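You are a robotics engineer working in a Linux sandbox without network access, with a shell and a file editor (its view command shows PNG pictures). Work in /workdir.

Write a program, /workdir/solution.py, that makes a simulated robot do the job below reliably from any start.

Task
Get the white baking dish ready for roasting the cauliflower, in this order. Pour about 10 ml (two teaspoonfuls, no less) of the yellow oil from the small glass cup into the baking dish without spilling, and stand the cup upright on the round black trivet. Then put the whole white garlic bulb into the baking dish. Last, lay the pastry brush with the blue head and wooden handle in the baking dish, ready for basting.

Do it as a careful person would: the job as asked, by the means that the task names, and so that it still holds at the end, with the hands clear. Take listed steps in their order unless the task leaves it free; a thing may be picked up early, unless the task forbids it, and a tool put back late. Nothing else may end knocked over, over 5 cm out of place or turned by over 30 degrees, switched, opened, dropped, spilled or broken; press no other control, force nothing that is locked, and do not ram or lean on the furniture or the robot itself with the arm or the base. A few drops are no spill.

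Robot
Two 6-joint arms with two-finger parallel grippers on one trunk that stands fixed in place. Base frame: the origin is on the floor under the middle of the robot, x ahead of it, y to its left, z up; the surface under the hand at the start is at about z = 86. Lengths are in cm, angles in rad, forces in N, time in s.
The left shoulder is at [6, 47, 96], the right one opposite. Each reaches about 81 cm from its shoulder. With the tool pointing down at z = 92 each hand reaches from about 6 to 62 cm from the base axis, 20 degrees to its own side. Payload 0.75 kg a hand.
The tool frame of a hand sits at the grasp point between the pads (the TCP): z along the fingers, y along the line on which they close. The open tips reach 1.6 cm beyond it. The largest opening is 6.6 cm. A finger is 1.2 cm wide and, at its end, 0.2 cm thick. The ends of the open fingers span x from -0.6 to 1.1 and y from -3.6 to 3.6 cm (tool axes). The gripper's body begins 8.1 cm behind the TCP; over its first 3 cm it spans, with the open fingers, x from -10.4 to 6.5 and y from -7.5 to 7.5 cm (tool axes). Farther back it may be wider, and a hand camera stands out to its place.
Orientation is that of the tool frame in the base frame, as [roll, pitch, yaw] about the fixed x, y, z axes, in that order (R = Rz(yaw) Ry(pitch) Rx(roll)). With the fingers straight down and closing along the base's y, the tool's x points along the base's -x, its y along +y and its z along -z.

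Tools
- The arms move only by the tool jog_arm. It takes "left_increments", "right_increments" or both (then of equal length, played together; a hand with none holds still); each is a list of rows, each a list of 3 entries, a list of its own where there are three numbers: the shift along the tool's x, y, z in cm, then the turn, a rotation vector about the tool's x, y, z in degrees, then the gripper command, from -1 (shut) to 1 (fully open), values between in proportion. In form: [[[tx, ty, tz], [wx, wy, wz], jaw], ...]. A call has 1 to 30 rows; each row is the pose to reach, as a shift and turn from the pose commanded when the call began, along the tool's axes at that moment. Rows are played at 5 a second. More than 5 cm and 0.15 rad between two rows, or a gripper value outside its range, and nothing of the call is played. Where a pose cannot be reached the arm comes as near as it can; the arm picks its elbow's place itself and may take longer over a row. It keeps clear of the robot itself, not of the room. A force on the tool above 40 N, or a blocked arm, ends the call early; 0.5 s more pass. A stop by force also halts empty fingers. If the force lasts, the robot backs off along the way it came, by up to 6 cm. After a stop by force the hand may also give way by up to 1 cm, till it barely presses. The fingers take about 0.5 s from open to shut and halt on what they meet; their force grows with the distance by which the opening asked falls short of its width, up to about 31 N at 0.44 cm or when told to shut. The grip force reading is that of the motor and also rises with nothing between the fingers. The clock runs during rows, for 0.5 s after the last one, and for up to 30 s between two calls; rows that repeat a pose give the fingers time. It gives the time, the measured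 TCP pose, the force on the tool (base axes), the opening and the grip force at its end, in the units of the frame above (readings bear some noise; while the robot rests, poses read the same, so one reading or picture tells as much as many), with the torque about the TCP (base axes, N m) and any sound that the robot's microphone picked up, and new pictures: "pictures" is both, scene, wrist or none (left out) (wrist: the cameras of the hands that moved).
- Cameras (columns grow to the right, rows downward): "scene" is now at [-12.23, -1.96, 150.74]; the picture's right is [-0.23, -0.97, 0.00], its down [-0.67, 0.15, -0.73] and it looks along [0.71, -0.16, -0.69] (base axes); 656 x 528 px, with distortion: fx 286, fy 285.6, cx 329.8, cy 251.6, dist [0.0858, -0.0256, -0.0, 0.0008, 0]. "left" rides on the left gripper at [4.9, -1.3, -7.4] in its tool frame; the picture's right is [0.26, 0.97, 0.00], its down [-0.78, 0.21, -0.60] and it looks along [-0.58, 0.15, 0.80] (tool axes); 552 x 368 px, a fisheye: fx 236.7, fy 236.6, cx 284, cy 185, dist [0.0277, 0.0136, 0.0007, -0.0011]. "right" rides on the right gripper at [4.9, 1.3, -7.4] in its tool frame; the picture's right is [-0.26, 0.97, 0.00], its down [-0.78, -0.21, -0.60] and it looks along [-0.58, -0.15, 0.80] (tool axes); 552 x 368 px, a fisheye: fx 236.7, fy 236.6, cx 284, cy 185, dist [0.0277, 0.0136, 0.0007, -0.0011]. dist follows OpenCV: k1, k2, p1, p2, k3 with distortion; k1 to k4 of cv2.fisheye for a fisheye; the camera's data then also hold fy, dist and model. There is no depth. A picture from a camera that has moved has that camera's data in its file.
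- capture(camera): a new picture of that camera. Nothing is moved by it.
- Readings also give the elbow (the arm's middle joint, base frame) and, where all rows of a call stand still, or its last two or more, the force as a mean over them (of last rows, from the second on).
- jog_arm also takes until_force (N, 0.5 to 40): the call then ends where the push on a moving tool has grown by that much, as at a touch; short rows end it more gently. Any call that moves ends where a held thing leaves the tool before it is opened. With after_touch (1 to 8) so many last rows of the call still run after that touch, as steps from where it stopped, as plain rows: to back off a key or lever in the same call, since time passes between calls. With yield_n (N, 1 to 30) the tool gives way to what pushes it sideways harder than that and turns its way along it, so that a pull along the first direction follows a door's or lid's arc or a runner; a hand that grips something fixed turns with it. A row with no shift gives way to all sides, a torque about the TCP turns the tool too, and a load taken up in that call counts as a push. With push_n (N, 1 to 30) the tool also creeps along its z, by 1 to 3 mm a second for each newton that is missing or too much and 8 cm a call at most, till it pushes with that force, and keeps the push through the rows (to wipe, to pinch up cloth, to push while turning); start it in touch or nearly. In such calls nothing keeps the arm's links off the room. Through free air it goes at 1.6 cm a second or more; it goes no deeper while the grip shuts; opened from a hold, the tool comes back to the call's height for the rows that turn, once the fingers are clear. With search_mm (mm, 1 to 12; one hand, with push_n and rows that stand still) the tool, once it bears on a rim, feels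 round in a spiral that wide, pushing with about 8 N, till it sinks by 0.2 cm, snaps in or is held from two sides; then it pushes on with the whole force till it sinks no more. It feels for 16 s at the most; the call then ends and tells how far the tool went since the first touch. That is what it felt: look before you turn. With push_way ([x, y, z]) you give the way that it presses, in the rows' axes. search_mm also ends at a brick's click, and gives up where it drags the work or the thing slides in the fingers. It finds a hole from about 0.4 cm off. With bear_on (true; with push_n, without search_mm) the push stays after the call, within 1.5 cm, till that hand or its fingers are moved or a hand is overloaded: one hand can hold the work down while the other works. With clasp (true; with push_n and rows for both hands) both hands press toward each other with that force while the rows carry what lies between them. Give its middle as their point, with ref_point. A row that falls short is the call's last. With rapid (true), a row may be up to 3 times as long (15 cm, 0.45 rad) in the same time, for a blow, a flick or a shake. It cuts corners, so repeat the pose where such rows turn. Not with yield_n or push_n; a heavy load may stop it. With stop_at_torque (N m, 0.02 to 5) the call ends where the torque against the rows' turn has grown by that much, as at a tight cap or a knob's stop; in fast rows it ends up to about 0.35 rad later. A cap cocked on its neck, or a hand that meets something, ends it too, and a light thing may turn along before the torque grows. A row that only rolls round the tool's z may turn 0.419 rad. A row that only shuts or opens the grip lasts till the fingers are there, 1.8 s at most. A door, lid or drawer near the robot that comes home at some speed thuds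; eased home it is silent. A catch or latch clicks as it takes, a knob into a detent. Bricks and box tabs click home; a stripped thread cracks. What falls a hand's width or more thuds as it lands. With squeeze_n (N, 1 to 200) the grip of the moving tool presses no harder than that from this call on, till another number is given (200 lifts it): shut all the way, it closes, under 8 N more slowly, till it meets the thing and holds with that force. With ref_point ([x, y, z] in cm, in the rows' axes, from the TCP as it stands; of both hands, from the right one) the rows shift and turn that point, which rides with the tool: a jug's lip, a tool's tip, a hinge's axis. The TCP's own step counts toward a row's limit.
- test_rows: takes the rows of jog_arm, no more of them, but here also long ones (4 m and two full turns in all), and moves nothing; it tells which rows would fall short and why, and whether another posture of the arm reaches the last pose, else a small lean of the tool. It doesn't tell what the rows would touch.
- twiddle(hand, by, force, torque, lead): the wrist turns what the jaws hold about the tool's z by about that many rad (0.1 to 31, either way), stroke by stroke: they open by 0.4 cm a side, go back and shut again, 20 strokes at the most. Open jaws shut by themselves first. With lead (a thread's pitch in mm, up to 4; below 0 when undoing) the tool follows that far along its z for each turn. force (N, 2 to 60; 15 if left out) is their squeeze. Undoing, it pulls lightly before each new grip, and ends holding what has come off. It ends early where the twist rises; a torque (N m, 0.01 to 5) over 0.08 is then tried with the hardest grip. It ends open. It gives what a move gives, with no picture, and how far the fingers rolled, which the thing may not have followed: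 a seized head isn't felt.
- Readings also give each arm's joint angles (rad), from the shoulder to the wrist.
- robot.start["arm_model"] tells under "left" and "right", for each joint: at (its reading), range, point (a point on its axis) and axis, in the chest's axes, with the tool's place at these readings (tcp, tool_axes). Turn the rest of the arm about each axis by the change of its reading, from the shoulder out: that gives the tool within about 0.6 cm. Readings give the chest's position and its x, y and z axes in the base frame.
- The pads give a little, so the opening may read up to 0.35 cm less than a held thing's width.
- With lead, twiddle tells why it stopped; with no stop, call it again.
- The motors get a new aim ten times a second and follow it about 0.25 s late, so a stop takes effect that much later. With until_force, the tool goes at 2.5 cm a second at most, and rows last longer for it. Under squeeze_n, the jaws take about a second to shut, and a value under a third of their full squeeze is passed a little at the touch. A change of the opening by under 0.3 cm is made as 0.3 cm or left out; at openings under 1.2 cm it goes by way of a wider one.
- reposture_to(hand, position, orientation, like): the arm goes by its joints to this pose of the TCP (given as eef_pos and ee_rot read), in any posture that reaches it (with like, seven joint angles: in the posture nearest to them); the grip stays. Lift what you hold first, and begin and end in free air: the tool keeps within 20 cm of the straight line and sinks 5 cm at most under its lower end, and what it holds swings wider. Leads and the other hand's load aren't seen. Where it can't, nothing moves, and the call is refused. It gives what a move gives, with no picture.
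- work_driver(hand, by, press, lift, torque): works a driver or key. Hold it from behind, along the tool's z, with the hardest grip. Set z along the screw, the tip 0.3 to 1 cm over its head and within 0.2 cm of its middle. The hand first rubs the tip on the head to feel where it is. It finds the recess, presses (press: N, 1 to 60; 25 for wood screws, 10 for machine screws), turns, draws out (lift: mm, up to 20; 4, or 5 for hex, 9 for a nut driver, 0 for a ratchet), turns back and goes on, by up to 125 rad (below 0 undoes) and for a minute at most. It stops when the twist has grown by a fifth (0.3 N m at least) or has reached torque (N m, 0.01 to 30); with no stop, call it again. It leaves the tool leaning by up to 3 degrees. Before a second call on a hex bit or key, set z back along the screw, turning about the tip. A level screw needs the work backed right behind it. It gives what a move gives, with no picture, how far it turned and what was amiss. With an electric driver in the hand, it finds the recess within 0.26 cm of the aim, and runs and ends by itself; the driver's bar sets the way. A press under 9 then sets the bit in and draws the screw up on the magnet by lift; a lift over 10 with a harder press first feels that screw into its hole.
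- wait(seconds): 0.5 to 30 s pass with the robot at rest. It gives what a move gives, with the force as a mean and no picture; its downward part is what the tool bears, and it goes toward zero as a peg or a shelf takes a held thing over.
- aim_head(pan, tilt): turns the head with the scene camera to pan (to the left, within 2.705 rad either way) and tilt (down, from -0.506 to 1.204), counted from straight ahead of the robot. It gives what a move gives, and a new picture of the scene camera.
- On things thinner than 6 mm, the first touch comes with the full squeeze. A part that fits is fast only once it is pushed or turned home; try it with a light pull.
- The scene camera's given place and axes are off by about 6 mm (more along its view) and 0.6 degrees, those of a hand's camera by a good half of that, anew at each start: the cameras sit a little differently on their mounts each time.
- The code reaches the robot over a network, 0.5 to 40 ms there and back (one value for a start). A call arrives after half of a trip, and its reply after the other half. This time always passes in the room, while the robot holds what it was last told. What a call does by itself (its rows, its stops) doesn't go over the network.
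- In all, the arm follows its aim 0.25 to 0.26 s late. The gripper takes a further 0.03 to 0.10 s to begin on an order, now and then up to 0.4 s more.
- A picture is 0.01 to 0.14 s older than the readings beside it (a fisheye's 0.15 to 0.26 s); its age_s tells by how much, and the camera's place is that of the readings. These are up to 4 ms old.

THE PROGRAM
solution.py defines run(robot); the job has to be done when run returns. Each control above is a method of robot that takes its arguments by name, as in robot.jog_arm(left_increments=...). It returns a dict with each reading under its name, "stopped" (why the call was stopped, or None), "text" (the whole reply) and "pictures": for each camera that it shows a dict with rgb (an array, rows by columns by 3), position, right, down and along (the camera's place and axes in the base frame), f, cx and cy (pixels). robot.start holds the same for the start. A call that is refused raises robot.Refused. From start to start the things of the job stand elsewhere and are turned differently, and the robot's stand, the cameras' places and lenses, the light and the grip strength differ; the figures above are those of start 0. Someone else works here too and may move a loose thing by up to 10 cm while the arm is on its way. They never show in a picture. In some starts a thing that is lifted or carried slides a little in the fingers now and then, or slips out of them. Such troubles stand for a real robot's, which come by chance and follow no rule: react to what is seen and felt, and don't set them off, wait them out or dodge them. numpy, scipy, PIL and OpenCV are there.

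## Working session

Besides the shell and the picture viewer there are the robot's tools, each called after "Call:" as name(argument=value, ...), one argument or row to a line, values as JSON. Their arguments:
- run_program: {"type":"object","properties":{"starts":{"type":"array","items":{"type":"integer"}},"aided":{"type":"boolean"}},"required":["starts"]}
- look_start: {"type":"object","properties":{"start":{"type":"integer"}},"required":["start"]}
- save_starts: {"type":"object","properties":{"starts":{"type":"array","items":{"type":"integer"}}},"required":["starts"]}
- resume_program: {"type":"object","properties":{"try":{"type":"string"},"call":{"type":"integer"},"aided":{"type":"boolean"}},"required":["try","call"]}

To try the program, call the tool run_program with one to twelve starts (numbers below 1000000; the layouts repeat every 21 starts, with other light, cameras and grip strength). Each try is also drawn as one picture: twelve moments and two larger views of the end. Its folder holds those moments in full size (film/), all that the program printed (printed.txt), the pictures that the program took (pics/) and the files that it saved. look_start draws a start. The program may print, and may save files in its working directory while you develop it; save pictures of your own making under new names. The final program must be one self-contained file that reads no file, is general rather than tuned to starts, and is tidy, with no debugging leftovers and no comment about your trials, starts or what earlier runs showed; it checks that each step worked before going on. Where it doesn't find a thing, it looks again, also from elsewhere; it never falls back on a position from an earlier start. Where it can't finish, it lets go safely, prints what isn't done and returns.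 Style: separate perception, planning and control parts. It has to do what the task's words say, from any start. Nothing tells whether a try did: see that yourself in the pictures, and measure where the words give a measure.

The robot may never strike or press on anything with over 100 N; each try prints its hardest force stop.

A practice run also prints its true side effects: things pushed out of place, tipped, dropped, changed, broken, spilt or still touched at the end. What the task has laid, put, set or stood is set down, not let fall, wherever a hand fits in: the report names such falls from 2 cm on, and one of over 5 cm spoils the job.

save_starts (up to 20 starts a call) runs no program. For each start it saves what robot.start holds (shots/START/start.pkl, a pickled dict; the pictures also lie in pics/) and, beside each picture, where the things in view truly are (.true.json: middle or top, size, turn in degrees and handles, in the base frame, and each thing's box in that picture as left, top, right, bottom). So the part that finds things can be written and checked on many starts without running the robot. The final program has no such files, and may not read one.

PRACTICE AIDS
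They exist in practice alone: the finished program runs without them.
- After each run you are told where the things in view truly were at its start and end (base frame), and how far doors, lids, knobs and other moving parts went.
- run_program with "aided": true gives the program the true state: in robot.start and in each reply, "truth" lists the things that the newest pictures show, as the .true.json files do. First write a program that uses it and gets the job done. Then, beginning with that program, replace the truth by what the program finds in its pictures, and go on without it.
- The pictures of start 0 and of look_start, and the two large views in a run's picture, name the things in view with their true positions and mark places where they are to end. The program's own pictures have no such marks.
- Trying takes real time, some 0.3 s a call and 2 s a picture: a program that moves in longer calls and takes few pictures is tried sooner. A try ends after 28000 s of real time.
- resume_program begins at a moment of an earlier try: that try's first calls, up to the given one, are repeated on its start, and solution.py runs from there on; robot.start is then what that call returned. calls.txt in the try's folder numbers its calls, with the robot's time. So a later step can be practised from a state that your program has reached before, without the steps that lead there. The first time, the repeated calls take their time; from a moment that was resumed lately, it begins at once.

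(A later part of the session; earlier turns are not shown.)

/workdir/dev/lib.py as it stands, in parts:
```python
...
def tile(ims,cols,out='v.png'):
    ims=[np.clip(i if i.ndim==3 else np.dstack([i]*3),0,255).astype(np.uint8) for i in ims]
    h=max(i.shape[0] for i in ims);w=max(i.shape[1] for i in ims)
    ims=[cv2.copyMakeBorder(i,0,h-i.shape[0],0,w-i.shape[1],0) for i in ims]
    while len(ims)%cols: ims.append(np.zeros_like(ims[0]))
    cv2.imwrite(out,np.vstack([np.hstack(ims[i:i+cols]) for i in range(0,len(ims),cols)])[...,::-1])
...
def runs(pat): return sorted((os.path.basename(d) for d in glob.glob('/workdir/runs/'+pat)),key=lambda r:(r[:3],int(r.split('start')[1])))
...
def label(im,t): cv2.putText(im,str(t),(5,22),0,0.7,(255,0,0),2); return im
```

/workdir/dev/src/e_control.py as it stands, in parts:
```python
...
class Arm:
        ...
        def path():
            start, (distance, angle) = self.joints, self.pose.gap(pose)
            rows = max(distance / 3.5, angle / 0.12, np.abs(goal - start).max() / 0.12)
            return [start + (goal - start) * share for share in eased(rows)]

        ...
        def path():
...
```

```bash
cd /workdir/dev; sed -n 1,60p lib.py; ls ../runs/053_start520003 ../runs/053_start520003/film; ls ../runs/053_start520003/pics | tail -12; cat ../runs/053_start520003/printed.txt
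```

```text
import glob,pickle,sys,time,json,os
for _f in sorted(glob.glob('/workdir/dev/src/*.py')): exec(compile(open(_f).read(),_f,'exec'))
np.set_printoptions(precision=2,suppress=True,linewidth=200)
def records(run,name='rec.pkl'):
    f=open(f'/workdir/runs/{run}/{name}','rb'); out=[]
    while True:
        try: out.append(pickle.load(f))
        except (EOFError,pickle.UnpicklingError): return out
def truth(rep,name):
    for t in rep.get('truth',[]):
        if t['name']==name: return t
def viewof(rep,name):
    return name,Camera(rep['pictures'][name]),None if name=='scene' else np.array(rep[name+'_joint angles'])[JOINTS]
def tile(ims,cols,out='v.png'):
    ims=[np.clip(i if i.ndim==3 else np.dstack([i]*3),0,255).astype(np.uint8) for i in ims]
    h=max(i.shape[0] for i in ims);w=max(i.shape[1] for i in ims)
    ims=[cv2.copyMakeBorder(i,0,h-i.shape[0],0,w-i.shape[1],0) for i in ims]
    while len(ims)%cols: ims.append(np.zeros_like(ims[0]))
    cv2.imwrite(out,np.vstack([np.hstack(ims[i:i+cols]) for i in range(0,len(ims),cols)])[...,::-1])
def survey(run):
    """calibrated views of a run: list of (tag,name,camera,truths,call)"""
    R=records(run); st=R[0][4]; K={h:Kinematics(st,h) for h in ('right','left')}; cal=Calibration(K)
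    caps=[];last={}
    for n,name,tag,kw,rep in R:
        last={**last,**rep}
        if name=='capture': caps.append((n,tag,kw['camera'],last))
    f=f'/workdir/runs/{run}/cal.npy'
    if os.path.exists(f): cal.values=np.load(f)
    else:
        print(run,cal.fit([viewof(rep,c) for n,tag,c,rep in caps if tag=='cal'])); np.save(f,cal.values)
    out=[];T={}
    for n,tag,c,rep in caps:
        v=viewof(rep,c); v[1].pose=cal.true_pose(*v); T={**T,**{t['name']:t for t in rep.get('truth',[])}}
        if c!='scene': v[1].tool=K[c].forward(v[2]+cal.joint_offsets(c))
        out.append((tag,c,v[1],T,n))
    return out
def runs(pat): return sorted((os.path.basename(d) for d in glob.glob('/workdir/runs/'+pat)),key=lambda r:(r[:3],int(r.split('start')[1])))
def finds(run):
    return records(run,'finds.pkl')
def dots(im,c,pts,col=(255,0,0),s=1):
    for u in c.project(pts): cv2.circle(im,(int(u[0]*s),int(u[1]*s)),1,col,-1)
def label(im,t): cv2.putText(im,str(t),(5,22),0,0.7,(255,0,0),2); return im
../runs/053_start520003:
calls.txt
film
film.png
pics
printed.txt
solution.py

../runs/053_start520003/film:
00_0s.png
01_43s.png
02_106s.png
03_125s.png
04_154s.png
05_201s.png
06_234s.png
07_249s.png
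08_276s.png
09_279s.png
10_318s.png
11_319s.png
204_left.json
204_left.png
208_left.json
208_left.png
214_scene.json
214_scene.png
216_scene.json
216_scene.png
221_scene.json
221_scene.png
222_scene.json
222_scene.png
Poured about 12.3 ml.
Setback: the brush is no longer where it was.
Setback: the left hand lost what it held.
Done.
```

View /workdir/runs/053_start520003/film.png

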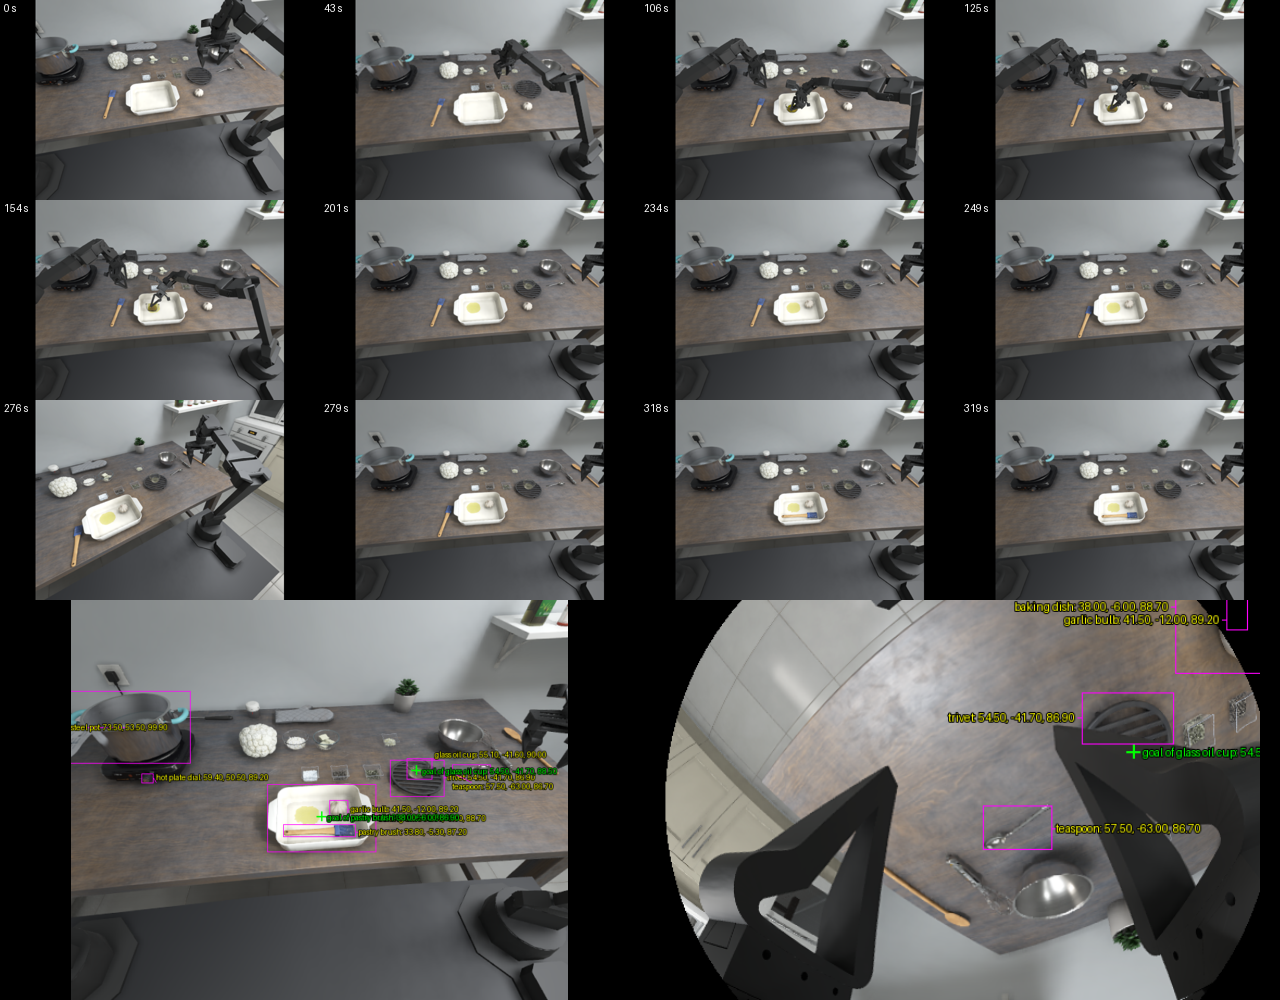

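```bash
cd /workdir/dev; cat > ends.py <<'E'
import sys
from lib import *
ims=[]
for r in runs(sys.argv[1]):
    f=sorted(glob.glob(f'/workdir/runs/{r}/pics/*_scene.png'))[-1]
    im=cv2.imread(f)[...,::-1][150:370,150:560]
    ims.append(label(cv2.resize(im,None,fx=1.3,fy=1.3,interpolation=cv2.INTER_CUBIC),r[9:]))
tile(ims,3)
E
python ends.py '053_*'; grep -n -i -E "thud|left the|slip|stopp" ../runs/053_start520003/calls.txt | head; sed -n 168,182p ../runs/053_start520003/calls.txt | cut -c1-200
```

```text
168 258.5 s jog_arm
169 258.6 s capture
170 261.0 s jog_arm
171 263.3 s jog_arm
172 265.7 s jog_arm
173 268.1 s jog_arm
174 270.4 s jog_arm
175 274.0 s jog_arm
176 274.0 s capture
177 274.3 s capture
178 275.8 s aim_head
179 275.9 s capture
180 277.6 s aim_head
181 277.7 s capture
182 279.2 s aim_head
```

View /workdir/dev/v.png

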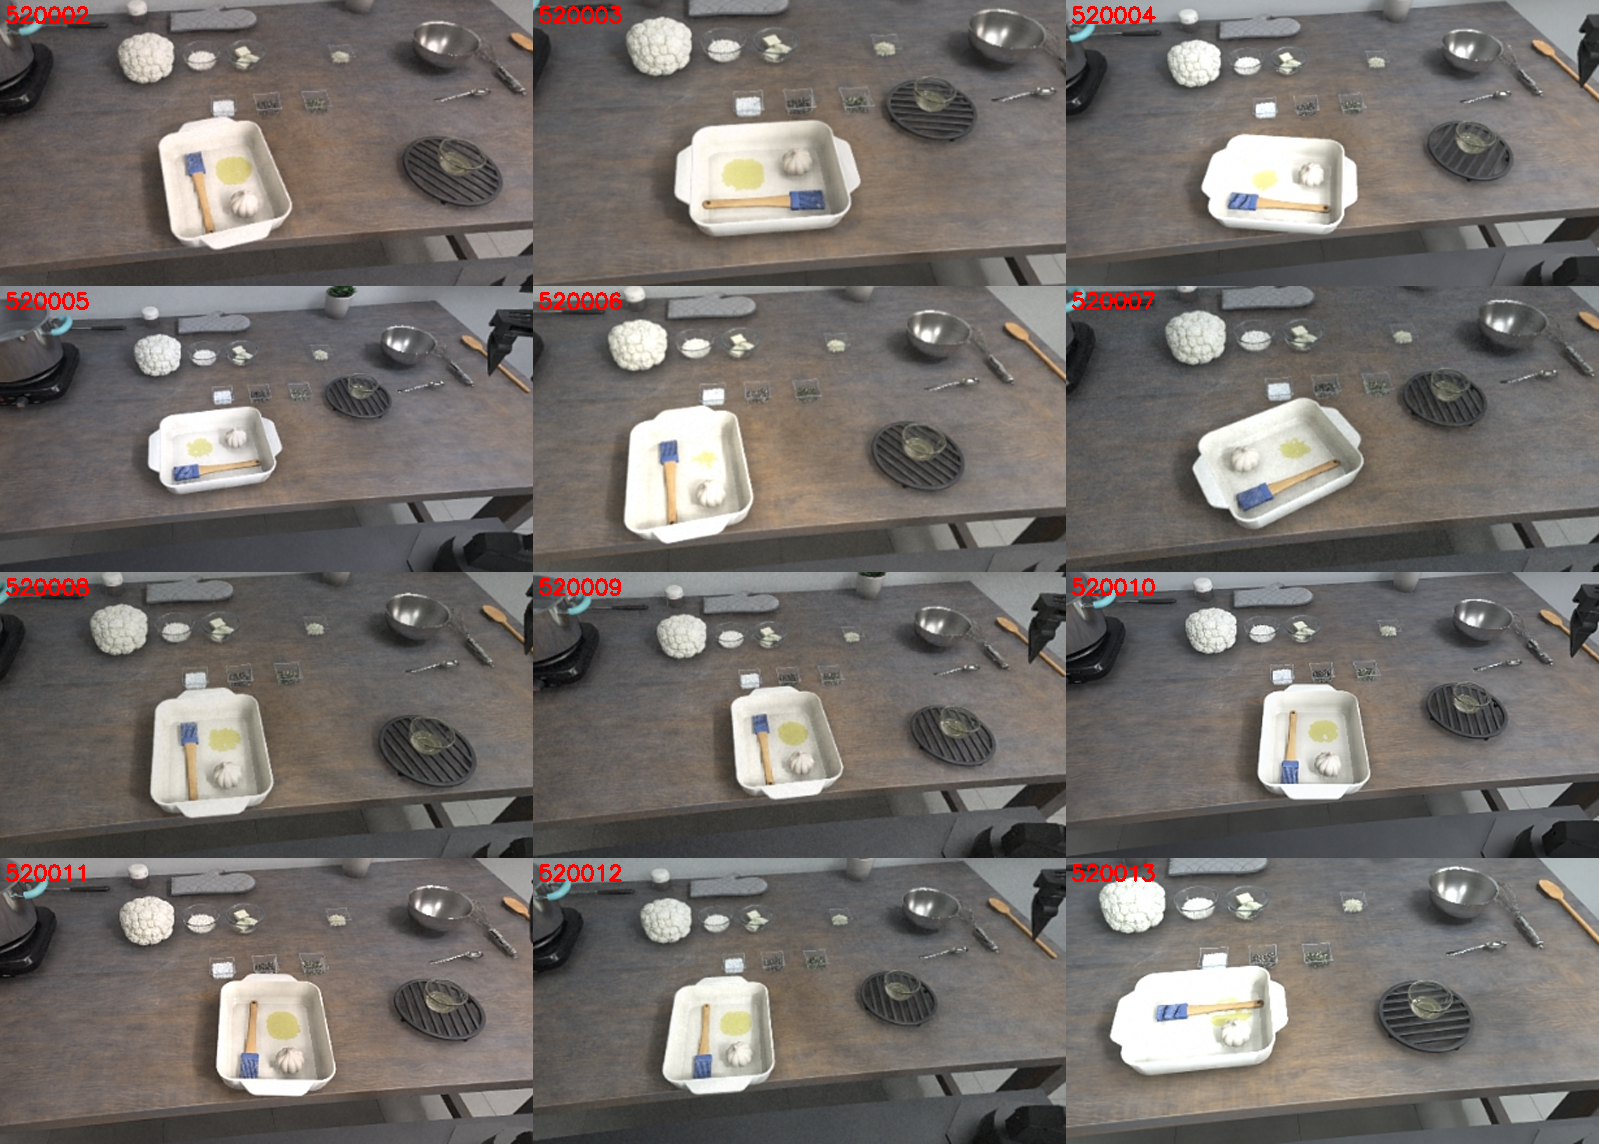

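View /workdir/runs/053_start520013/film.png

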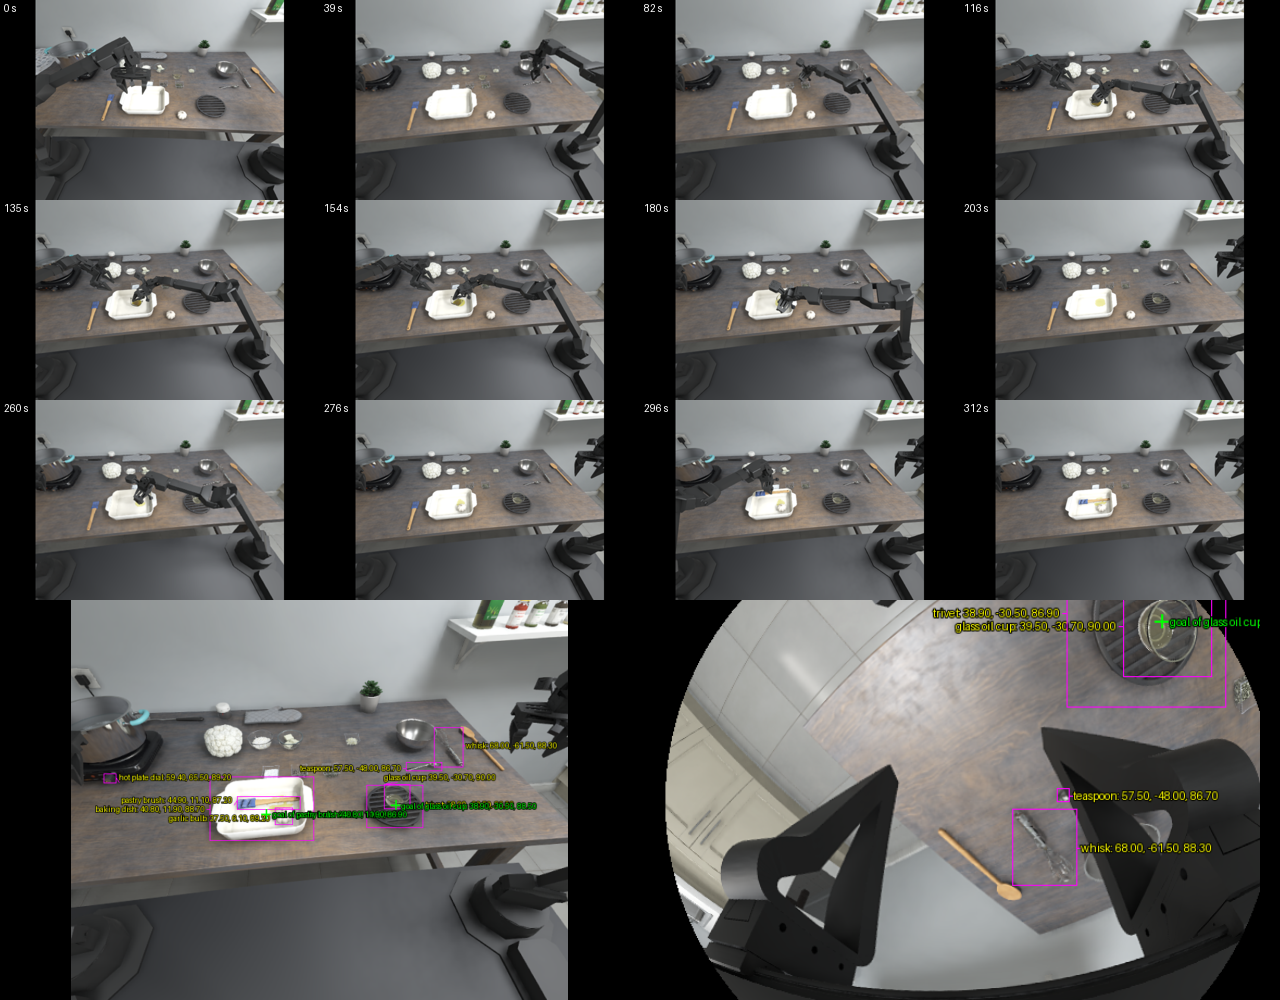

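```bash
cd /workdir/runs/053_start520013; ls pics | grep png | tr '\n' ' '; echo; awk '{printf "%s:%s:%s ", $1,$2,substr($4,1,3)}' calls.txt
```

```text
000_left.png 000_right.png 000_scene.png 004_scene.png 005_scene.png 007_left.png 010_left.png 012_left.png 015_left.png 017_left.png 020_left.png 024_right.png 026_right.png 029_right.png 031_right.png 034_right.png 036_right.png 039_right.png 041_right.png 044_scene.png 045_scene.png 046_scene.png 048_right.png 051_right.png 053_right.png 058_right.png 063_right.png 067_scene.png 068_right.png 070_scene.png 072_scene.png 074_left.png 075_scene.png 076_right.png 077_scene.png 079_left.png 080_scene.png 081_right.png 082_scene.png 084_left.png 085_scene.png 086_right.png 087_scene.png 089_left.png 090_scene.png 091_right.png 092_scene.png 094_left.png 095_scene.png 096_right.png 097_scene.png 099_left.png 100_scene.png 101_right.png 102_scene.png 104_left.png 105_scene.png 106_right.png 107_scene.png 109_left.png 110_scene.png 111_right.png 112_scene.png 114_left.png 115_scene.png 116_right.png 117_scene.png 119_left.png 120_scene.png 121_right.png 122_scene.png 124_left.png 125_scene.png 126_right.png 127_scene.png 129_left.png 130_scene.png 131_right.png 132_scene.png 134_left.png 135_scene.png 136_right.png 142_scene.png 143_right.png 145_right.png 147_scene.png 149_scene.png 156_scene.png 158_right.png 160_scene.png 161_scene.png 163_right.png 166_right.png 170_right.png 176_scene.png 178_scene.png 183_scene.png 184_scene.png 185_scene.png 186_scene.png 189_left.png 192_left.png 198_scene.png 200_scene.png 205_scene.png 206_scene.png 
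1:2.6:jog 2:6.1:jog 3:7.2:aim 4:7.2:cap 5:9.6:jog 6:9.6:cap 7:12.5:jog 8:12.5:cap 9:17.1:jog 10:17.1:cap 11:20.0:jog 12:20.0:cap 13:23.2:jog 14:23.2:cap 15:26.1:jog 16:26.2:cap 17:28.9:jog 18:31.2:jog 19:31.3:cap 20:34.2:jog 21:34.2:cap 22:38.5:jog 23:38.6:cap 24:41.5:jog 25:41.5:cap 26:43.9:jog 27:43.9:cap 28:46.2:jog 29:46.2:cap 30:49.2:jog 31:49.2:cap 32:51.3:jog 33:51.4:cap 34:54.9:jog 35:68.1:cap 36:68.4:cap 37:68.5:cap 38:72.9:jog 39:72.9:cap 40:75.3:jog 41:75.3:cap 42:77.3:jog 43:77.3:cap 44:79.5:jog 45:82.0:jog 46:85.4:jog 47:85.4:cap 48:91.5:jog 49:92.8:jog 50:94.2:jog 51:94.2:cap 52:97.0:jog 53:101.3:jog 54:101.4:cap 55:101.8:cap 56:104.5:jog 57:104.6:cap 58:107.1:jog 59:107.1:cap 60:111.3:jog 61:111.3:cap 62:111.5:cap 63:111.7:cap 64:111.9:cap 65:116.0:jog 66:116.0:cap 67:116.2:cap 68:116.4:cap 69:116.6:cap 70:120.8:jog 71:120.8:cap 72:121.0:cap 73:121.2:cap 74:121.3:cap 75:125.4:jog 76:125.5:cap 77:125.6:cap 78:125.8:cap 79:126.0:cap 80:130.1:jog 81:130.1:cap 82:130.4:cap 83:130.6:cap 84:130.9:cap 85:135.0:jog 86:135.0:cap 87:135.2:cap 88:135.5:cap 89:135.7:cap 90:139.8:jog 91:139.8:cap 92:140.0:cap 93:140.2:cap 94:140.4:cap 95:144.6:jog 96:144.6:cap 97:144.8:cap 98:145.0:cap 99:145.2:cap 100:149.3:jog 101:149.3:cap 102:149.4:cap 103:149.7:cap 104:149.9:cap 105:154.0:jog 106:154.1:cap 107:154.2:cap 108:154.5:cap 109:154.7:cap 110:158.4:jog 111:158.4:cap 112:158.6:cap 113:158.8:cap 114:159.0:cap 115:162.7:jog 116:162.8:cap 117:162.9:cap 118:163.2:cap 119:163.4:cap 120:167.1:jog 121:167.2:cap 122:167.3:cap 123:167.6:cap 124:170.9:jog 125:173.1:jog 126:175.4:jog 127:179.8:jog 128:179.8:cap 129:179.9:cap 130:185.1:jog 131:185.1:cap 132:186.9:jog 133:187.0:cap 134:189.6:jog 135:189.6:cap 136:191.8:jog 137:194.7:jog 138:197.2:jog 139:199.6:jog 140:202.9:jog 141:202.9:cap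 142:206.2:jog 143:206.2:cap 144:209.4:jog 145:209.4:cap 146:209.7:cap 147:213.9:jog 148:213.9:cap 149:244.1:jog 150:244.1:cap 151:246.0:jog 152:247.4:jog 153:248.7:jog 154:248.7:cap 155:251.3:jog 156:253.8:jog 157:256.5:jog 158:260.2:jog 159:260.3:cap 160:263.0:jog 161:263.0:cap 162:265.1:jog 163:267.6:jog 164:270.6:jog 165:275.9:jog 166:275.9:cap 167:276.2:cap 168:276.2:cap 169:276.5:cap 170:279.1:jog 171:281.1:jog 172:281.1:cap 173:283.4:jog 174:284.7:jog 175:284.7:cap 176:287.1:jog 177:289.3:jog 178:292.0:jog 179:296.4:jog 180:296.4:cap 181:299.3:jog 182:299.3:cap 183:301.6:jog 184:303.8:jog 185:306.7:jog 186:312.1:jog 187:312.1:cap 188:312.4:cap 
```

```bash
cd /workdir/dev; cat > lastpud.py <<'E'
import sys
from lib import *
ims=[]
for r in sys.argv[1:]:
    names=sorted(os.path.basename(f) for f in glob.glob(f'/workdir/runs/{r}/pics/*.png'))
    idx=[i for i in range(len(names)-2) if 'left' in names[i] and 'scene' in names[i+1] and 'right' in names[i+2] and int(names[i][:3])>60 and int(names[i+2][:3])-int(names[i][:3])==2]
    for i in (idx[-1],):
        im=cv2.imread(f'/workdir/runs/{r}/pics/{names[i]}')[...,::-1][20:220,130:430]
        ims.append(label(cv2.resize(im,None,fx=1.6,fy=1.6,interpolation=cv2.INTER_CUBIC),r[9:]+' '+names[i][:3]))
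tile(ims,3)
E
python lastpud.py 053_start520005 053_start520006 053_start520007 053_start520008 053_start520010 053_start520012
```

```text
(no output)
```

View /workdir/dev/v.png

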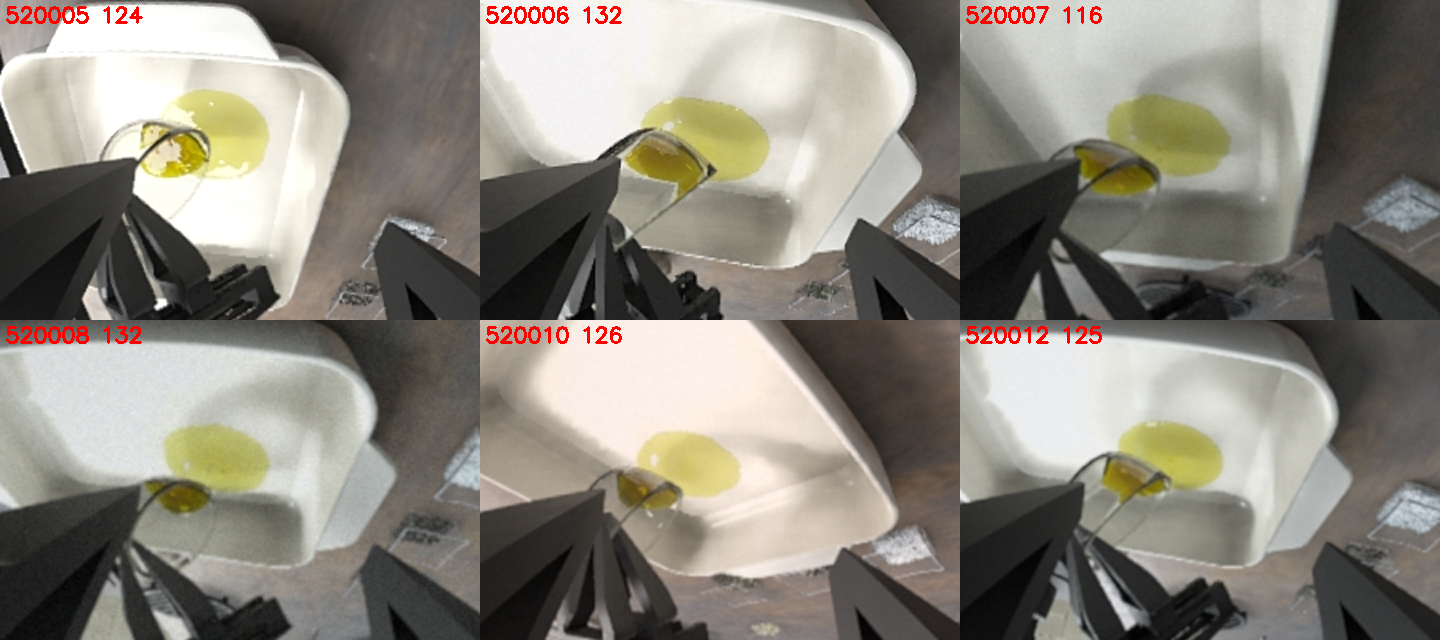

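Call:
run_program(
  starts=[520014,520015,520016,520017,520018,520019,520020,520021,520022,520023,520024,520025],
)

```text
start 520014: the program ran to its end; ended at 314 s after 211 calls; force stops 0; side effects: baking dish was pushed out of place; picture: runs/054_start520014/film.png
truly, at the start (base frame, cm): glass oil cup middle [73.1, -34.8, 88.2], turned -82.0 degrees; baking dish middle [42.5, -4.7, 88.7], turned 87.0 degrees; trivet middle [36.8, -45.4, 86.9], turned 167.0 degrees; garlic bulb middle [47.5, -28.1, 88.6], turned 145.0 degrees; pastry brush middle [45.6, 24.0, 86.6], turned -102.0 degrees; hot plate dial middle [64.4, 50.5, 89.2], turned to -0.0 degrees (shut 0.0, open -240.0); steel pot middle [78.5, 53.5, 99.9], turned -90.0 degrees; hot plate middle [78.4, 53.5, 89.7], turned -90.0 degrees
truly, at the end (base frame, cm): glass oil cup middle [36.9, -46.5, 90.0], turned -127.0 degrees; baking dish middle [35.9, -25.3, 88.7], turned 90.0 degrees; trivet middle [36.8, -46.6, 86.9], turned 169.0 degrees; garlic bulb middle [39.8, -30.9, 89.2], turned 167.0 degrees; pastry brush middle [48.4, 18.5, 86.6], turned -105.0 degrees; hot plate dial middle [64.4, 50.5, 89.2], turned to -0.0 degrees (shut 0.0, open -240.0); teaspoon middle [62.5, -63.0, 86.7], turned -86.0 degrees
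truly, parts that move: hot plate dial turns from 0 (shut) to -240 (open) degrees: -0 at the start, -0 to -0 on the way, -0 at the end
Poured about 11.4 ml.
Setback: the brush is no longer where it was.
Setback: the dish is out of reach.
Setback: the brush is out of reach.
Setback: the brush is out of reach.
Setback: the brush is out of reach.
Not done: lay the brush in the dish.

start 520015: the program ran to its end; ended at 262 s after 167 calls; force stops 0; side effects: none; picture: runs/054_start520015/film.png
truly, at the start (base frame, cm): glass oil cup middle [74.8, -22.3, 88.2], turned 58.0 degrees; baking dish middle [38.0, -1.0, 88.7], turned -90.0 degrees; trivet middle [38.8, -41.4, 86.9], turned 154.0 degrees; garlic bulb middle [38.0, -24.3, 88.6], turned 14.0 degrees; pastry brush middle [48.7, 21.8, 86.6], turned 166.0 degrees; salt dish middle [59.0, 1.0, 87.2], turned -91.0 degrees; pepper dish middle [58.8, -9.8, 87.2], turned -90.0 degrees; teaspoon middle [57.5, -58.0, 86.7], turned -86.0 degrees
truly, at the end (base frame, cm): glass oil cup middle [39.5, -41.8, 90.0], turned 17.0 degrees; baking dish middle [38.0, -1.0, 88.7], turned -90.0 degrees; trivet middle [38.8, -41.4, 86.9], turned 154.0 degrees; garlic bulb middle [41.4, -7.0, 89.2], turned 27.0 degrees; pastry brush middle [33.4, -0.9, 87.2], turned 87.0 degrees; hot plate dial middle [59.4, 55.5, 89.2], turned to -0.0 degrees (shut 0.0, open -240.0); teaspoon middle [57.5, -58.0, 86.7], turned -86.0 degrees; steel pot middle [73.5, 58.5, 99.9], turned -90.0 degrees; whisk middle [68.0, -71.5, 88.3], turned 2.0 degrees
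truly, parts that move: hot plate dial turns from 0 (shut) to -240 (open) degrees: -0 at the start, -0 to -0 on the way, -0 at the end
Poured about 12.1 ml.
Done.

start 520016: the program ran to its end; ended at 287 s after 185 calls; force stops 1, the hardest at 40 N; side effects: none; picture: runs/054_start520016/film.png
truly, at the start (base frame, cm): glass oil cup middle [79.3, -28.6, 88.2], turned 170.0 degrees; baking dish middle [43.0, -6.0, 88.7], turned -90.0 degrees; trivet middle [55.8, -42.8, 86.9], turned 82.0 degrees; garlic bulb middle [34.0, -36.9, 88.6], turned -95.0 degrees; pastry brush middle [37.1, 20.7, 86.6], turned -38.0 degrees; hot plate dial middle [64.4, 50.5, 89.2], turned to -0.0 degrees (shut 0.0, open -240.0)
truly, at the end (base frame, cm): glass oil cup middle [56.5, -42.8, 90.0], turned 151.0 degrees; baking dish middle [43.0, -6.0, 88.7], turned -90.0 degrees; trivet middle [55.8, -42.8, 86.9], turned 82.0 degrees; garlic bulb middle [47.2, -11.4, 89.2], turned -74.0 degrees; pastry brush middle [38.9, -5.5, 87.2], turned -88.0 degrees; hot plate dial middle [64.4, 50.5, 89.2], turned to -0.0 degrees (shut 0.0, open -240.0); teaspoon middle [62.5, -63.0, 86.7], turned -86.0 degrees
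truly, parts that move: hot plate dial turns from 0 (shut) to -240 (open) degrees: -0 at the start, -0 to -0 on the way, -0 at the end
Poured about 11.0 ml.
Done.

start 520017: the program ran to its end; ended at 268 s after 174 calls; force stops 0; side effects: none; picture: runs/054_start520017/film.png
truly, at the start (base frame, cm): glass oil cup middle [66.6, -20.1, 88.2], turned 88.0 degrees; baking dish middle [37.3, -4.0, 88.7], turned -179.0 degrees; trivet middle [32.9, -43.5, 86.9], turned -135.0 degrees; garlic bulb middle [33.4, -24.8, 88.6], turned 71.0 degrees; pastry brush middle [39.1, 24.6, 86.6], turned 133.0 degrees; hot plate dial middle [59.4, 55.5, 89.2], turned to -0.0 degrees (shut 0.0, open -240.0); steel pot middle [73.5, 58.5, 99.9], turned -90.0 degrees; seasoning dish middle [58.2, -21.8, 87.2], turned -91.0 degrees; pepper dish middle [58.8, -9.8, 87.2], turned -90.0 degrees; hot plate middle [73.4, 58.5, 89.7], turned -90.0 degrees; salt dish middle [59.0, 1.0, 87.2], turned -91.0 degrees
truly, at the end (base frame, cm): glass oil cup middle [33.3, -43.7, 90.0], turned 29.0 degrees; baking dish middle [37.3, -4.0, 88.7], turned -179.0 degrees; trivet middle [32.9, -43.5, 86.9], turned -134.0 degrees; garlic bulb middle [31.1, -7.4, 89.2], turned 90.0 degrees; pastry brush middle [37.0, 0.7, 87.2], turned 0.0 degrees; hot plate dial middle [59.4, 55.5, 89.2], turned to -0.0 degrees (shut 0.0, open -240.0); teaspoon middle [57.5, -58.0, 86.7], turned -86.0 degrees; steel pot middle [73.5, 58.5, 99.9], turned -90.0 degrees; whisk middle [68.0, -71.5, 88.3], turned 2.0 degrees
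truly, parts that move: hot plate dial turns from 0 (shut) to -240 (open) degrees: -0 at the start, -0 to -0 on the way, -0 at the end
Poured about 12.4 ml.
Done.

start 520018: the program ran to its end; ended at 270 s after 172 calls; force stops 0; side effects: none; picture: runs/054_start520018/film.png
truly, at the start (base frame, cm): glass oil cup middle [69.1, -18.2, 88.2], turned -83.0 degrees; baking dish middle [37.0, 3.0, 88.7], turned -83.0 degrees; trivet middle [31.5, -34.7, 86.9], turned -12.0 degrees; garlic bulb middle [32.3, -18.6, 88.6], turned -110.0 degrees; pastry brush middle [35.1, 34.5, 86.6], turned 74.0 degrees; salt dish middle [59.0, 6.0, 87.2], turned -91.0 degrees; seasoning dish middle [58.2, -16.9, 87.2], turned -91.0 degrees; pepper dish middle [58.8, -4.8, 87.2], turned -90.0 degrees
truly, at the end (base frame, cm): glass oil cup middle [32.1, -34.7, 90.0], turned -136.0 degrees; baking dish middle [37.0, 3.0, 88.7], turned -83.0 degrees; trivet middle [31.5, -34.7, 86.9], turned -12.0 degrees; garlic bulb middle [40.9, -2.6, 89.2], turned -105.0 degrees; pastry brush middle [32.2, 2.3, 87.2], turned 95.0 degrees; hot plate dial middle [59.4, 60.5, 89.2], turned to -0.0 degrees (shut 0.0, open -240.0); teaspoon middle [57.5, -53.0, 86.7], turned -86.0 degrees; whisk middle [68.0, -66.5, 88.3], turned 2.0 degrees; steel pot middle [73.5, 63.5, 99.9], turned -90.0 degrees
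truly, parts that move: hot plate dial turns from 0 (shut) to -240 (open) degrees: -0 at the start, -0 to -0 on the way, -0 at the end
Poured about 11.4 ml.
Done.

start 520019: the program ran to its end; ended at 284 s after 189 calls; force stops 0; side effects: none; picture: runs/054_start520019/film.png
truly, at the start (base frame, cm): glass oil cup middle [69.6, -21.9, 88.2], turned 53.0 degrees; baking dish middle [36.2, 0.2, 88.7], turned -106.0 degrees; trivet middle [32.3, -42.0, 86.9], turned -128.0 degrees; garlic bulb middle [42.5, -23.4, 88.6], turned -31.0 degrees; pastry brush middle [37.6, 25.2, 86.6], turned -176.0 degrees; seasoning dish middle [58.2, -21.8, 87.2], turned -91.0 degrees; pepper dish middle [58.8, -9.8, 87.2], turned -90.0 degrees; salt dish middle [59.0, 1.0, 87.2], turned -91.0 degrees
truly, at the end (base frame, cm): glass oil cup middle [32.5, -42.2, 90.0], turned -14.0 degrees; baking dish middle [36.2, 0.2, 88.7], turned -106.0 degrees; trivet middle [32.3, -42.0, 86.9], turned -128.0 degrees; garlic bulb middle [37.6, -6.6, 89.2], turned -18.0 degrees; pastry brush middle [31.6, 1.2, 87.2], turned 72.0 degrees; hot plate dial middle [59.4, 55.5, 89.2], turned to -0.0 degrees (shut 0.0, open -240.0); teaspoon middle [57.5, -58.0, 86.7], turned -86.0 degrees; steel pot middle [73.5, 58.5, 99.9], turned -90.0 degrees; whisk middle [68.0, -71.5, 88.3], turned 2.0 degrees
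truly, parts that move: hot plate dial turns from 0 (shut) to -240 (open) degrees: -0 at the start, -0 to -0 on the way, -0 at the end
Poured about 11.0 ml.
Done.

start 520020: the program ran to its end; ended at 286 s after 182 calls; force stops 0; side effects: none; picture: runs/054_start520020/film.png
truly, at the start (base frame, cm): glass oil cup middle [79.2, -24.2, 88.2], turned -17.0 degrees; baking dish middle [39.2, -10.1, 88.7], turned 99.0 degrees; trivet middle [59.8, -42.4, 86.9], turned -84.0 degrees; garlic bulb middle [42.3, -36.9, 88.6], turned 171.0 degrees; pastry brush middle [50.9, 26.5, 86.6], turned 103.0 degrees; hot plate dial middle [64.4, 50.5, 89.2], turned to -0.0 degrees (shut 0.0, open -240.0); steel pot middle [78.5, 53.5, 99.9], turned -90.0 degrees; seasoning dish middle [63.2, -26.8, 87.2], turned -91.0 degrees; pepper dish middle [63.8, -14.8, 87.2], turned -90.0 degrees; hot plate middle [78.4, 53.5, 89.7], turned -90.0 degrees
truly, at the end (base frame, cm): glass oil cup middle [59.7, -42.9, 90.0], turned -31.0 degrees; baking dish middle [39.2, -10.1, 88.7], turned 99.0 degrees; trivet middle [59.8, -42.4, 86.9], turned -84.0 degrees; garlic bulb middle [41.7, -3.9, 89.2], turned -154.0 degrees; pastry brush middle [35.2, -11.1, 87.2], turned 98.0 degrees; hot plate dial middle [64.4, 50.5, 89.2], turned to -0.0 degrees (shut 0.0, open -240.0); teaspoon middle [62.5, -63.0, 86.7], turned -86.0 degrees
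truly, parts that move: hot plate dial turns from 0 (shut) to -240 (open) degrees: -0 at the start, -0 to -0 on the way, -0 at the end
Poured about 11.3 ml.
Done.

start 520021: the program ran to its end; ended at 267 s after 173 calls; force stops 0; side effects: none; picture: runs/054_start520021/film.png
truly, at the start (base frame, cm): glass oil cup middle [68.0, -27.0, 88.2], turned -26.0 degrees; baking dish middle [38.6, -11.2, 88.7], turned 1.0 degrees; trivet middle [40.0, -48.2, 86.9], turned -27.0 degrees; garlic bulb middle [29.5, -28.8, 88.6], turned 68.0 degrees; pastry brush middle [51.3, 18.1, 86.6], turned 171.0 degrees; hot plate dial middle [59.4, 50.5, 89.2], turned to -0.0 degrees (shut 0.0, open -240.0); seasoning dish middle [58.2, -26.9, 87.2], turned -91.0 degrees; steel pot middle [73.5, 53.5, 99.9], turned -90.0 degrees; pepper dish middle [58.8, -14.8, 87.2], turned -90.0 degrees; hot plate middle [73.4, 53.5, 89.7], turned -90.0 degrees; salt dish middle [59.0, -4.0, 87.2], turned -91.0 degrees
truly, at the end (base frame, cm): glass oil cup middle [40.4, -48.4, 90.0], turned -42.0 degrees; baking dish middle [38.5, -10.9, 88.7], turned 1.0 degrees; trivet middle [40.0, -48.2, 86.9], turned -27.0 degrees; garlic bulb middle [32.5, -13.9, 89.2], turned 82.0 degrees; pastry brush middle [38.5, -6.7, 87.2], turned -179.0 degrees; hot plate dial middle [59.4, 50.5, 89.2], turned to -0.0 degrees (shut 0.0, open -240.0); teaspoon middle [57.5, -63.0, 86.7], turned -86.0 degrees; steel pot middle [73.5, 53.5, 99.9], turned -90.0 degrees
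truly, parts that move: hot plate dial turns from 0 (shut) to -240 (open) degrees: -0 at the start, -0 to -0 on the way, -0 at the end
Poured about 11.1 ml.
Done.

start 520022: the program ran to its end; ended at 270 s after 175 calls; force stops 0; side effects: none; picture: runs/054_start520022/film.png
truly, at the start (base frame, cm): glass oil cup middle [67.1, -15.8, 88.2], turned 178.0 degrees; baking dish middle [36.3, 2.3, 88.7], turned -167.0 degrees; trivet middle [48.9, -36.4, 86.9], turned 173.0 degrees; garlic bulb middle [30.0, -20.8, 88.6], turned -27.0 degrees; pastry brush middle [48.2, 24.9, 86.6], turned -8.0 degrees; seasoning dish middle [58.2, -21.9, 87.2], turned -91.0 degrees; pepper dish middle [58.8, -9.8, 87.2], turned -90.0 degrees; salt dish middle [59.0, 1.0, 87.2], turned -91.0 degrees
truly, at the end (base frame, cm): glass oil cup middle [49.2, -36.1, 90.0], turned 171.0 degrees; baking dish middle [36.3, 2.3, 88.7], turned -167.0 degrees; trivet middle [48.9, -36.4, 86.9], turned 173.0 degrees; garlic bulb middle [31.3, -1.8, 89.2], turned -14.0 degrees; pastry brush middle [35.0, 6.2, 87.2], turned 14.0 degrees; hot plate dial middle [59.4, 55.5, 89.2], turned to -0.0 degrees (shut 0.0, open -240.0); teaspoon middle [57.5, -58.0, 86.7], turned -86.0 degrees; steel pot middle [73.5, 58.5, 99.9], turned -90.0 degrees; whisk middle [68.0, -71.5, 88.3], turned 2.0 degrees
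truly, parts that move: hot plate dial turns from 0 (shut) to -240 (open) degrees: -0 at the start, -0 to -0 on the way, -0 at the end
Poured about 11.0 ml.
Done.

start 520023: the program ran to its end; ended at 275 s after 172 calls; force stops 0; side effects: none; picture: runs/054_start520023/film.png
truly, at the start (base frame, cm): glass oil cup middle [78.0, -29.3, 88.2], turned 175.0 degrees; baking dish middle [35.4, -1.8, 88.7], turned -171.0 degrees; trivet middle [35.0, -48.8, 86.9], turned 35.0 degrees; garlic bulb middle [34.1, -29.1, 88.6], turned 96.0 degrees; pastry brush middle [46.0, 23.8, 86.6], turned -42.0 degrees; seasoning dish middle [58.2, -26.9, 87.2], turned -91.0 degrees; salt dish middle [59.0, -4.0, 87.2], turned -91.0 degrees; pepper dish middle [58.8, -14.8, 87.2], turned -90.0 degrees
truly, at the end (base frame, cm): glass oil cup middle [35.5, -48.8, 90.0], turned -132.0 degrees; baking dish middle [35.4, -1.8, 88.7], turned -171.0 degrees; trivet middle [35.0, -48.8, 86.9], turned 35.0 degrees; garlic bulb middle [29.6, -5.8, 89.2], turned 128.0 degrees; pastry brush middle [33.9, 2.6, 87.2], turned 9.0 degrees; hot plate dial middle [59.4, 50.5, 89.2], turned to -0.0 degrees (shut 0.0, open -240.0); teaspoon middle [57.5, -63.0, 86.7], turned -86.0 degrees; steel pot middle [73.5, 53.5, 99.9], turned -90.0 degrees; hot plate middle [73.4, 53.5, 89.7], turned -90.0 degrees
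truly, parts that move: hot plate dial turns from 0 (shut) to -240 (open) degrees: -0 at the start, -0 to -0 on the way, -0 at the end
Poured about 11.9 ml.
Done.

start 520024: the program ran to its end; ended at 271 s after 176 calls; force stops 0; side effects: none; picture: runs/054_start520024/film.png
truly, at the start (base frame, cm): glass oil cup middle [75.5, -28.5, 88.2], turned 64.0 degrees; baking dish middle [38.0, -6.0, 88.7], turned -90.0 degrees; trivet middle [54.5, -41.7, 86.9], turned 79.0 degrees; garlic bulb middle [38.2, -35.6, 88.6], turned -128.0 degrees; pastry brush middle [40.0, 20.0, 86.6], turned -10.0 degrees; seasoning dish middle [58.2, -26.8, 87.2], turned -91.0 degrees; pepper dish middle [58.8, -14.8, 87.2], turned -90.0 degrees; salt dish middle [59.0, -4.0, 87.2], turned -91.0 degrees
truly, at the end (base frame, cm): glass oil cup middle [55.1, -41.6, 90.0], turned 58.0 degrees; baking dish middle [38.0, -6.0, 88.7], turned -90.0 degrees; trivet middle [54.5, -41.7, 86.9], turned 79.0 degrees; garlic bulb middle [41.0, -11.6, 89.2], turned -99.0 degrees; pastry brush middle [33.6, -6.8, 87.2], turned 90.0 degrees; hot plate dial middle [59.4, 50.5, 89.2], turned to -0.0 degrees (shut 0.0, open -240.0); teaspoon middle [57.5, -63.0, 86.7], turned -86.0 degrees; steel pot middle [73.5, 53.5, 99.9], turned -90.0 degrees
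truly, parts that move: hot plate dial turns from 0 (shut) to -240 (open) degrees: -0 at the start, -0 to -0 on the way, -0 at the end
Poured about 12.8 ml.
Done.

start 520025: the program ran to its end; ended at 267 s after 174 calls; force stops 0; side effects: none; picture: runs/054_start520025/film.png
truly, at the start (base frame, cm): glass oil cup middle [73.3, -22.0, 88.2], turned -168.0 degrees; baking dish middle [33.3, -1.5, 88.7], turned -101.0 degrees; trivet middle [39.5, -45.3, 86.9], turned -45.0 degrees; garlic bulb middle [37.6, -23.1, 88.6], turned -83.0 degrees; pastry brush middle [39.5, 22.9, 86.6], turned -163.0 degrees; hot plate dial middle [59.4, 55.5, 89.2], turned to -0.0 degrees (shut 0.0, open -240.0); steel pot middle [73.5, 58.5, 99.9], turned -90.0 degrees; seasoning dish middle [58.2, -21.8, 87.2], turned -91.0 degrees; pepper dish middle [58.8, -9.8, 87.2], turned -90.0 degrees; hot plate middle [73.4, 58.5, 89.7], turned -90.0 degrees; salt dish middle [59.0, 1.0, 87.2], turned -91.0 degrees
truly, at the end (base frame, cm): glass oil cup middle [39.9, -45.2, 90.0], turned 130.0 degrees; baking dish middle [33.3, -1.5, 88.7], turned -101.0 degrees; trivet middle [39.5, -45.3, 86.9], turned -45.0 degrees; garlic bulb middle [35.5, -8.1, 89.2], turned -84.0 degrees; pastry brush middle [28.8, -1.2, 87.2], turned 80.0 degrees; hot plate dial middle [59.4, 55.5, 89.2], turned to -0.0 degrees (shut 0.0, open -240.0); teaspoon middle [57.5, -58.0, 86.7], turned -86.0 degrees; steel pot middle [73.5, 58.5, 99.9], turned -90.0 degrees; whisk middle [68.0, -71.5, 88.3], turned 2.0 degrees
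truly, parts that move: hot plate dial turns from 0 (shut) to -240 (open) degrees: -0 at the start, -0 to -0 on the way, -0 at the end
Poured about 12.0 ml.
Done.
```

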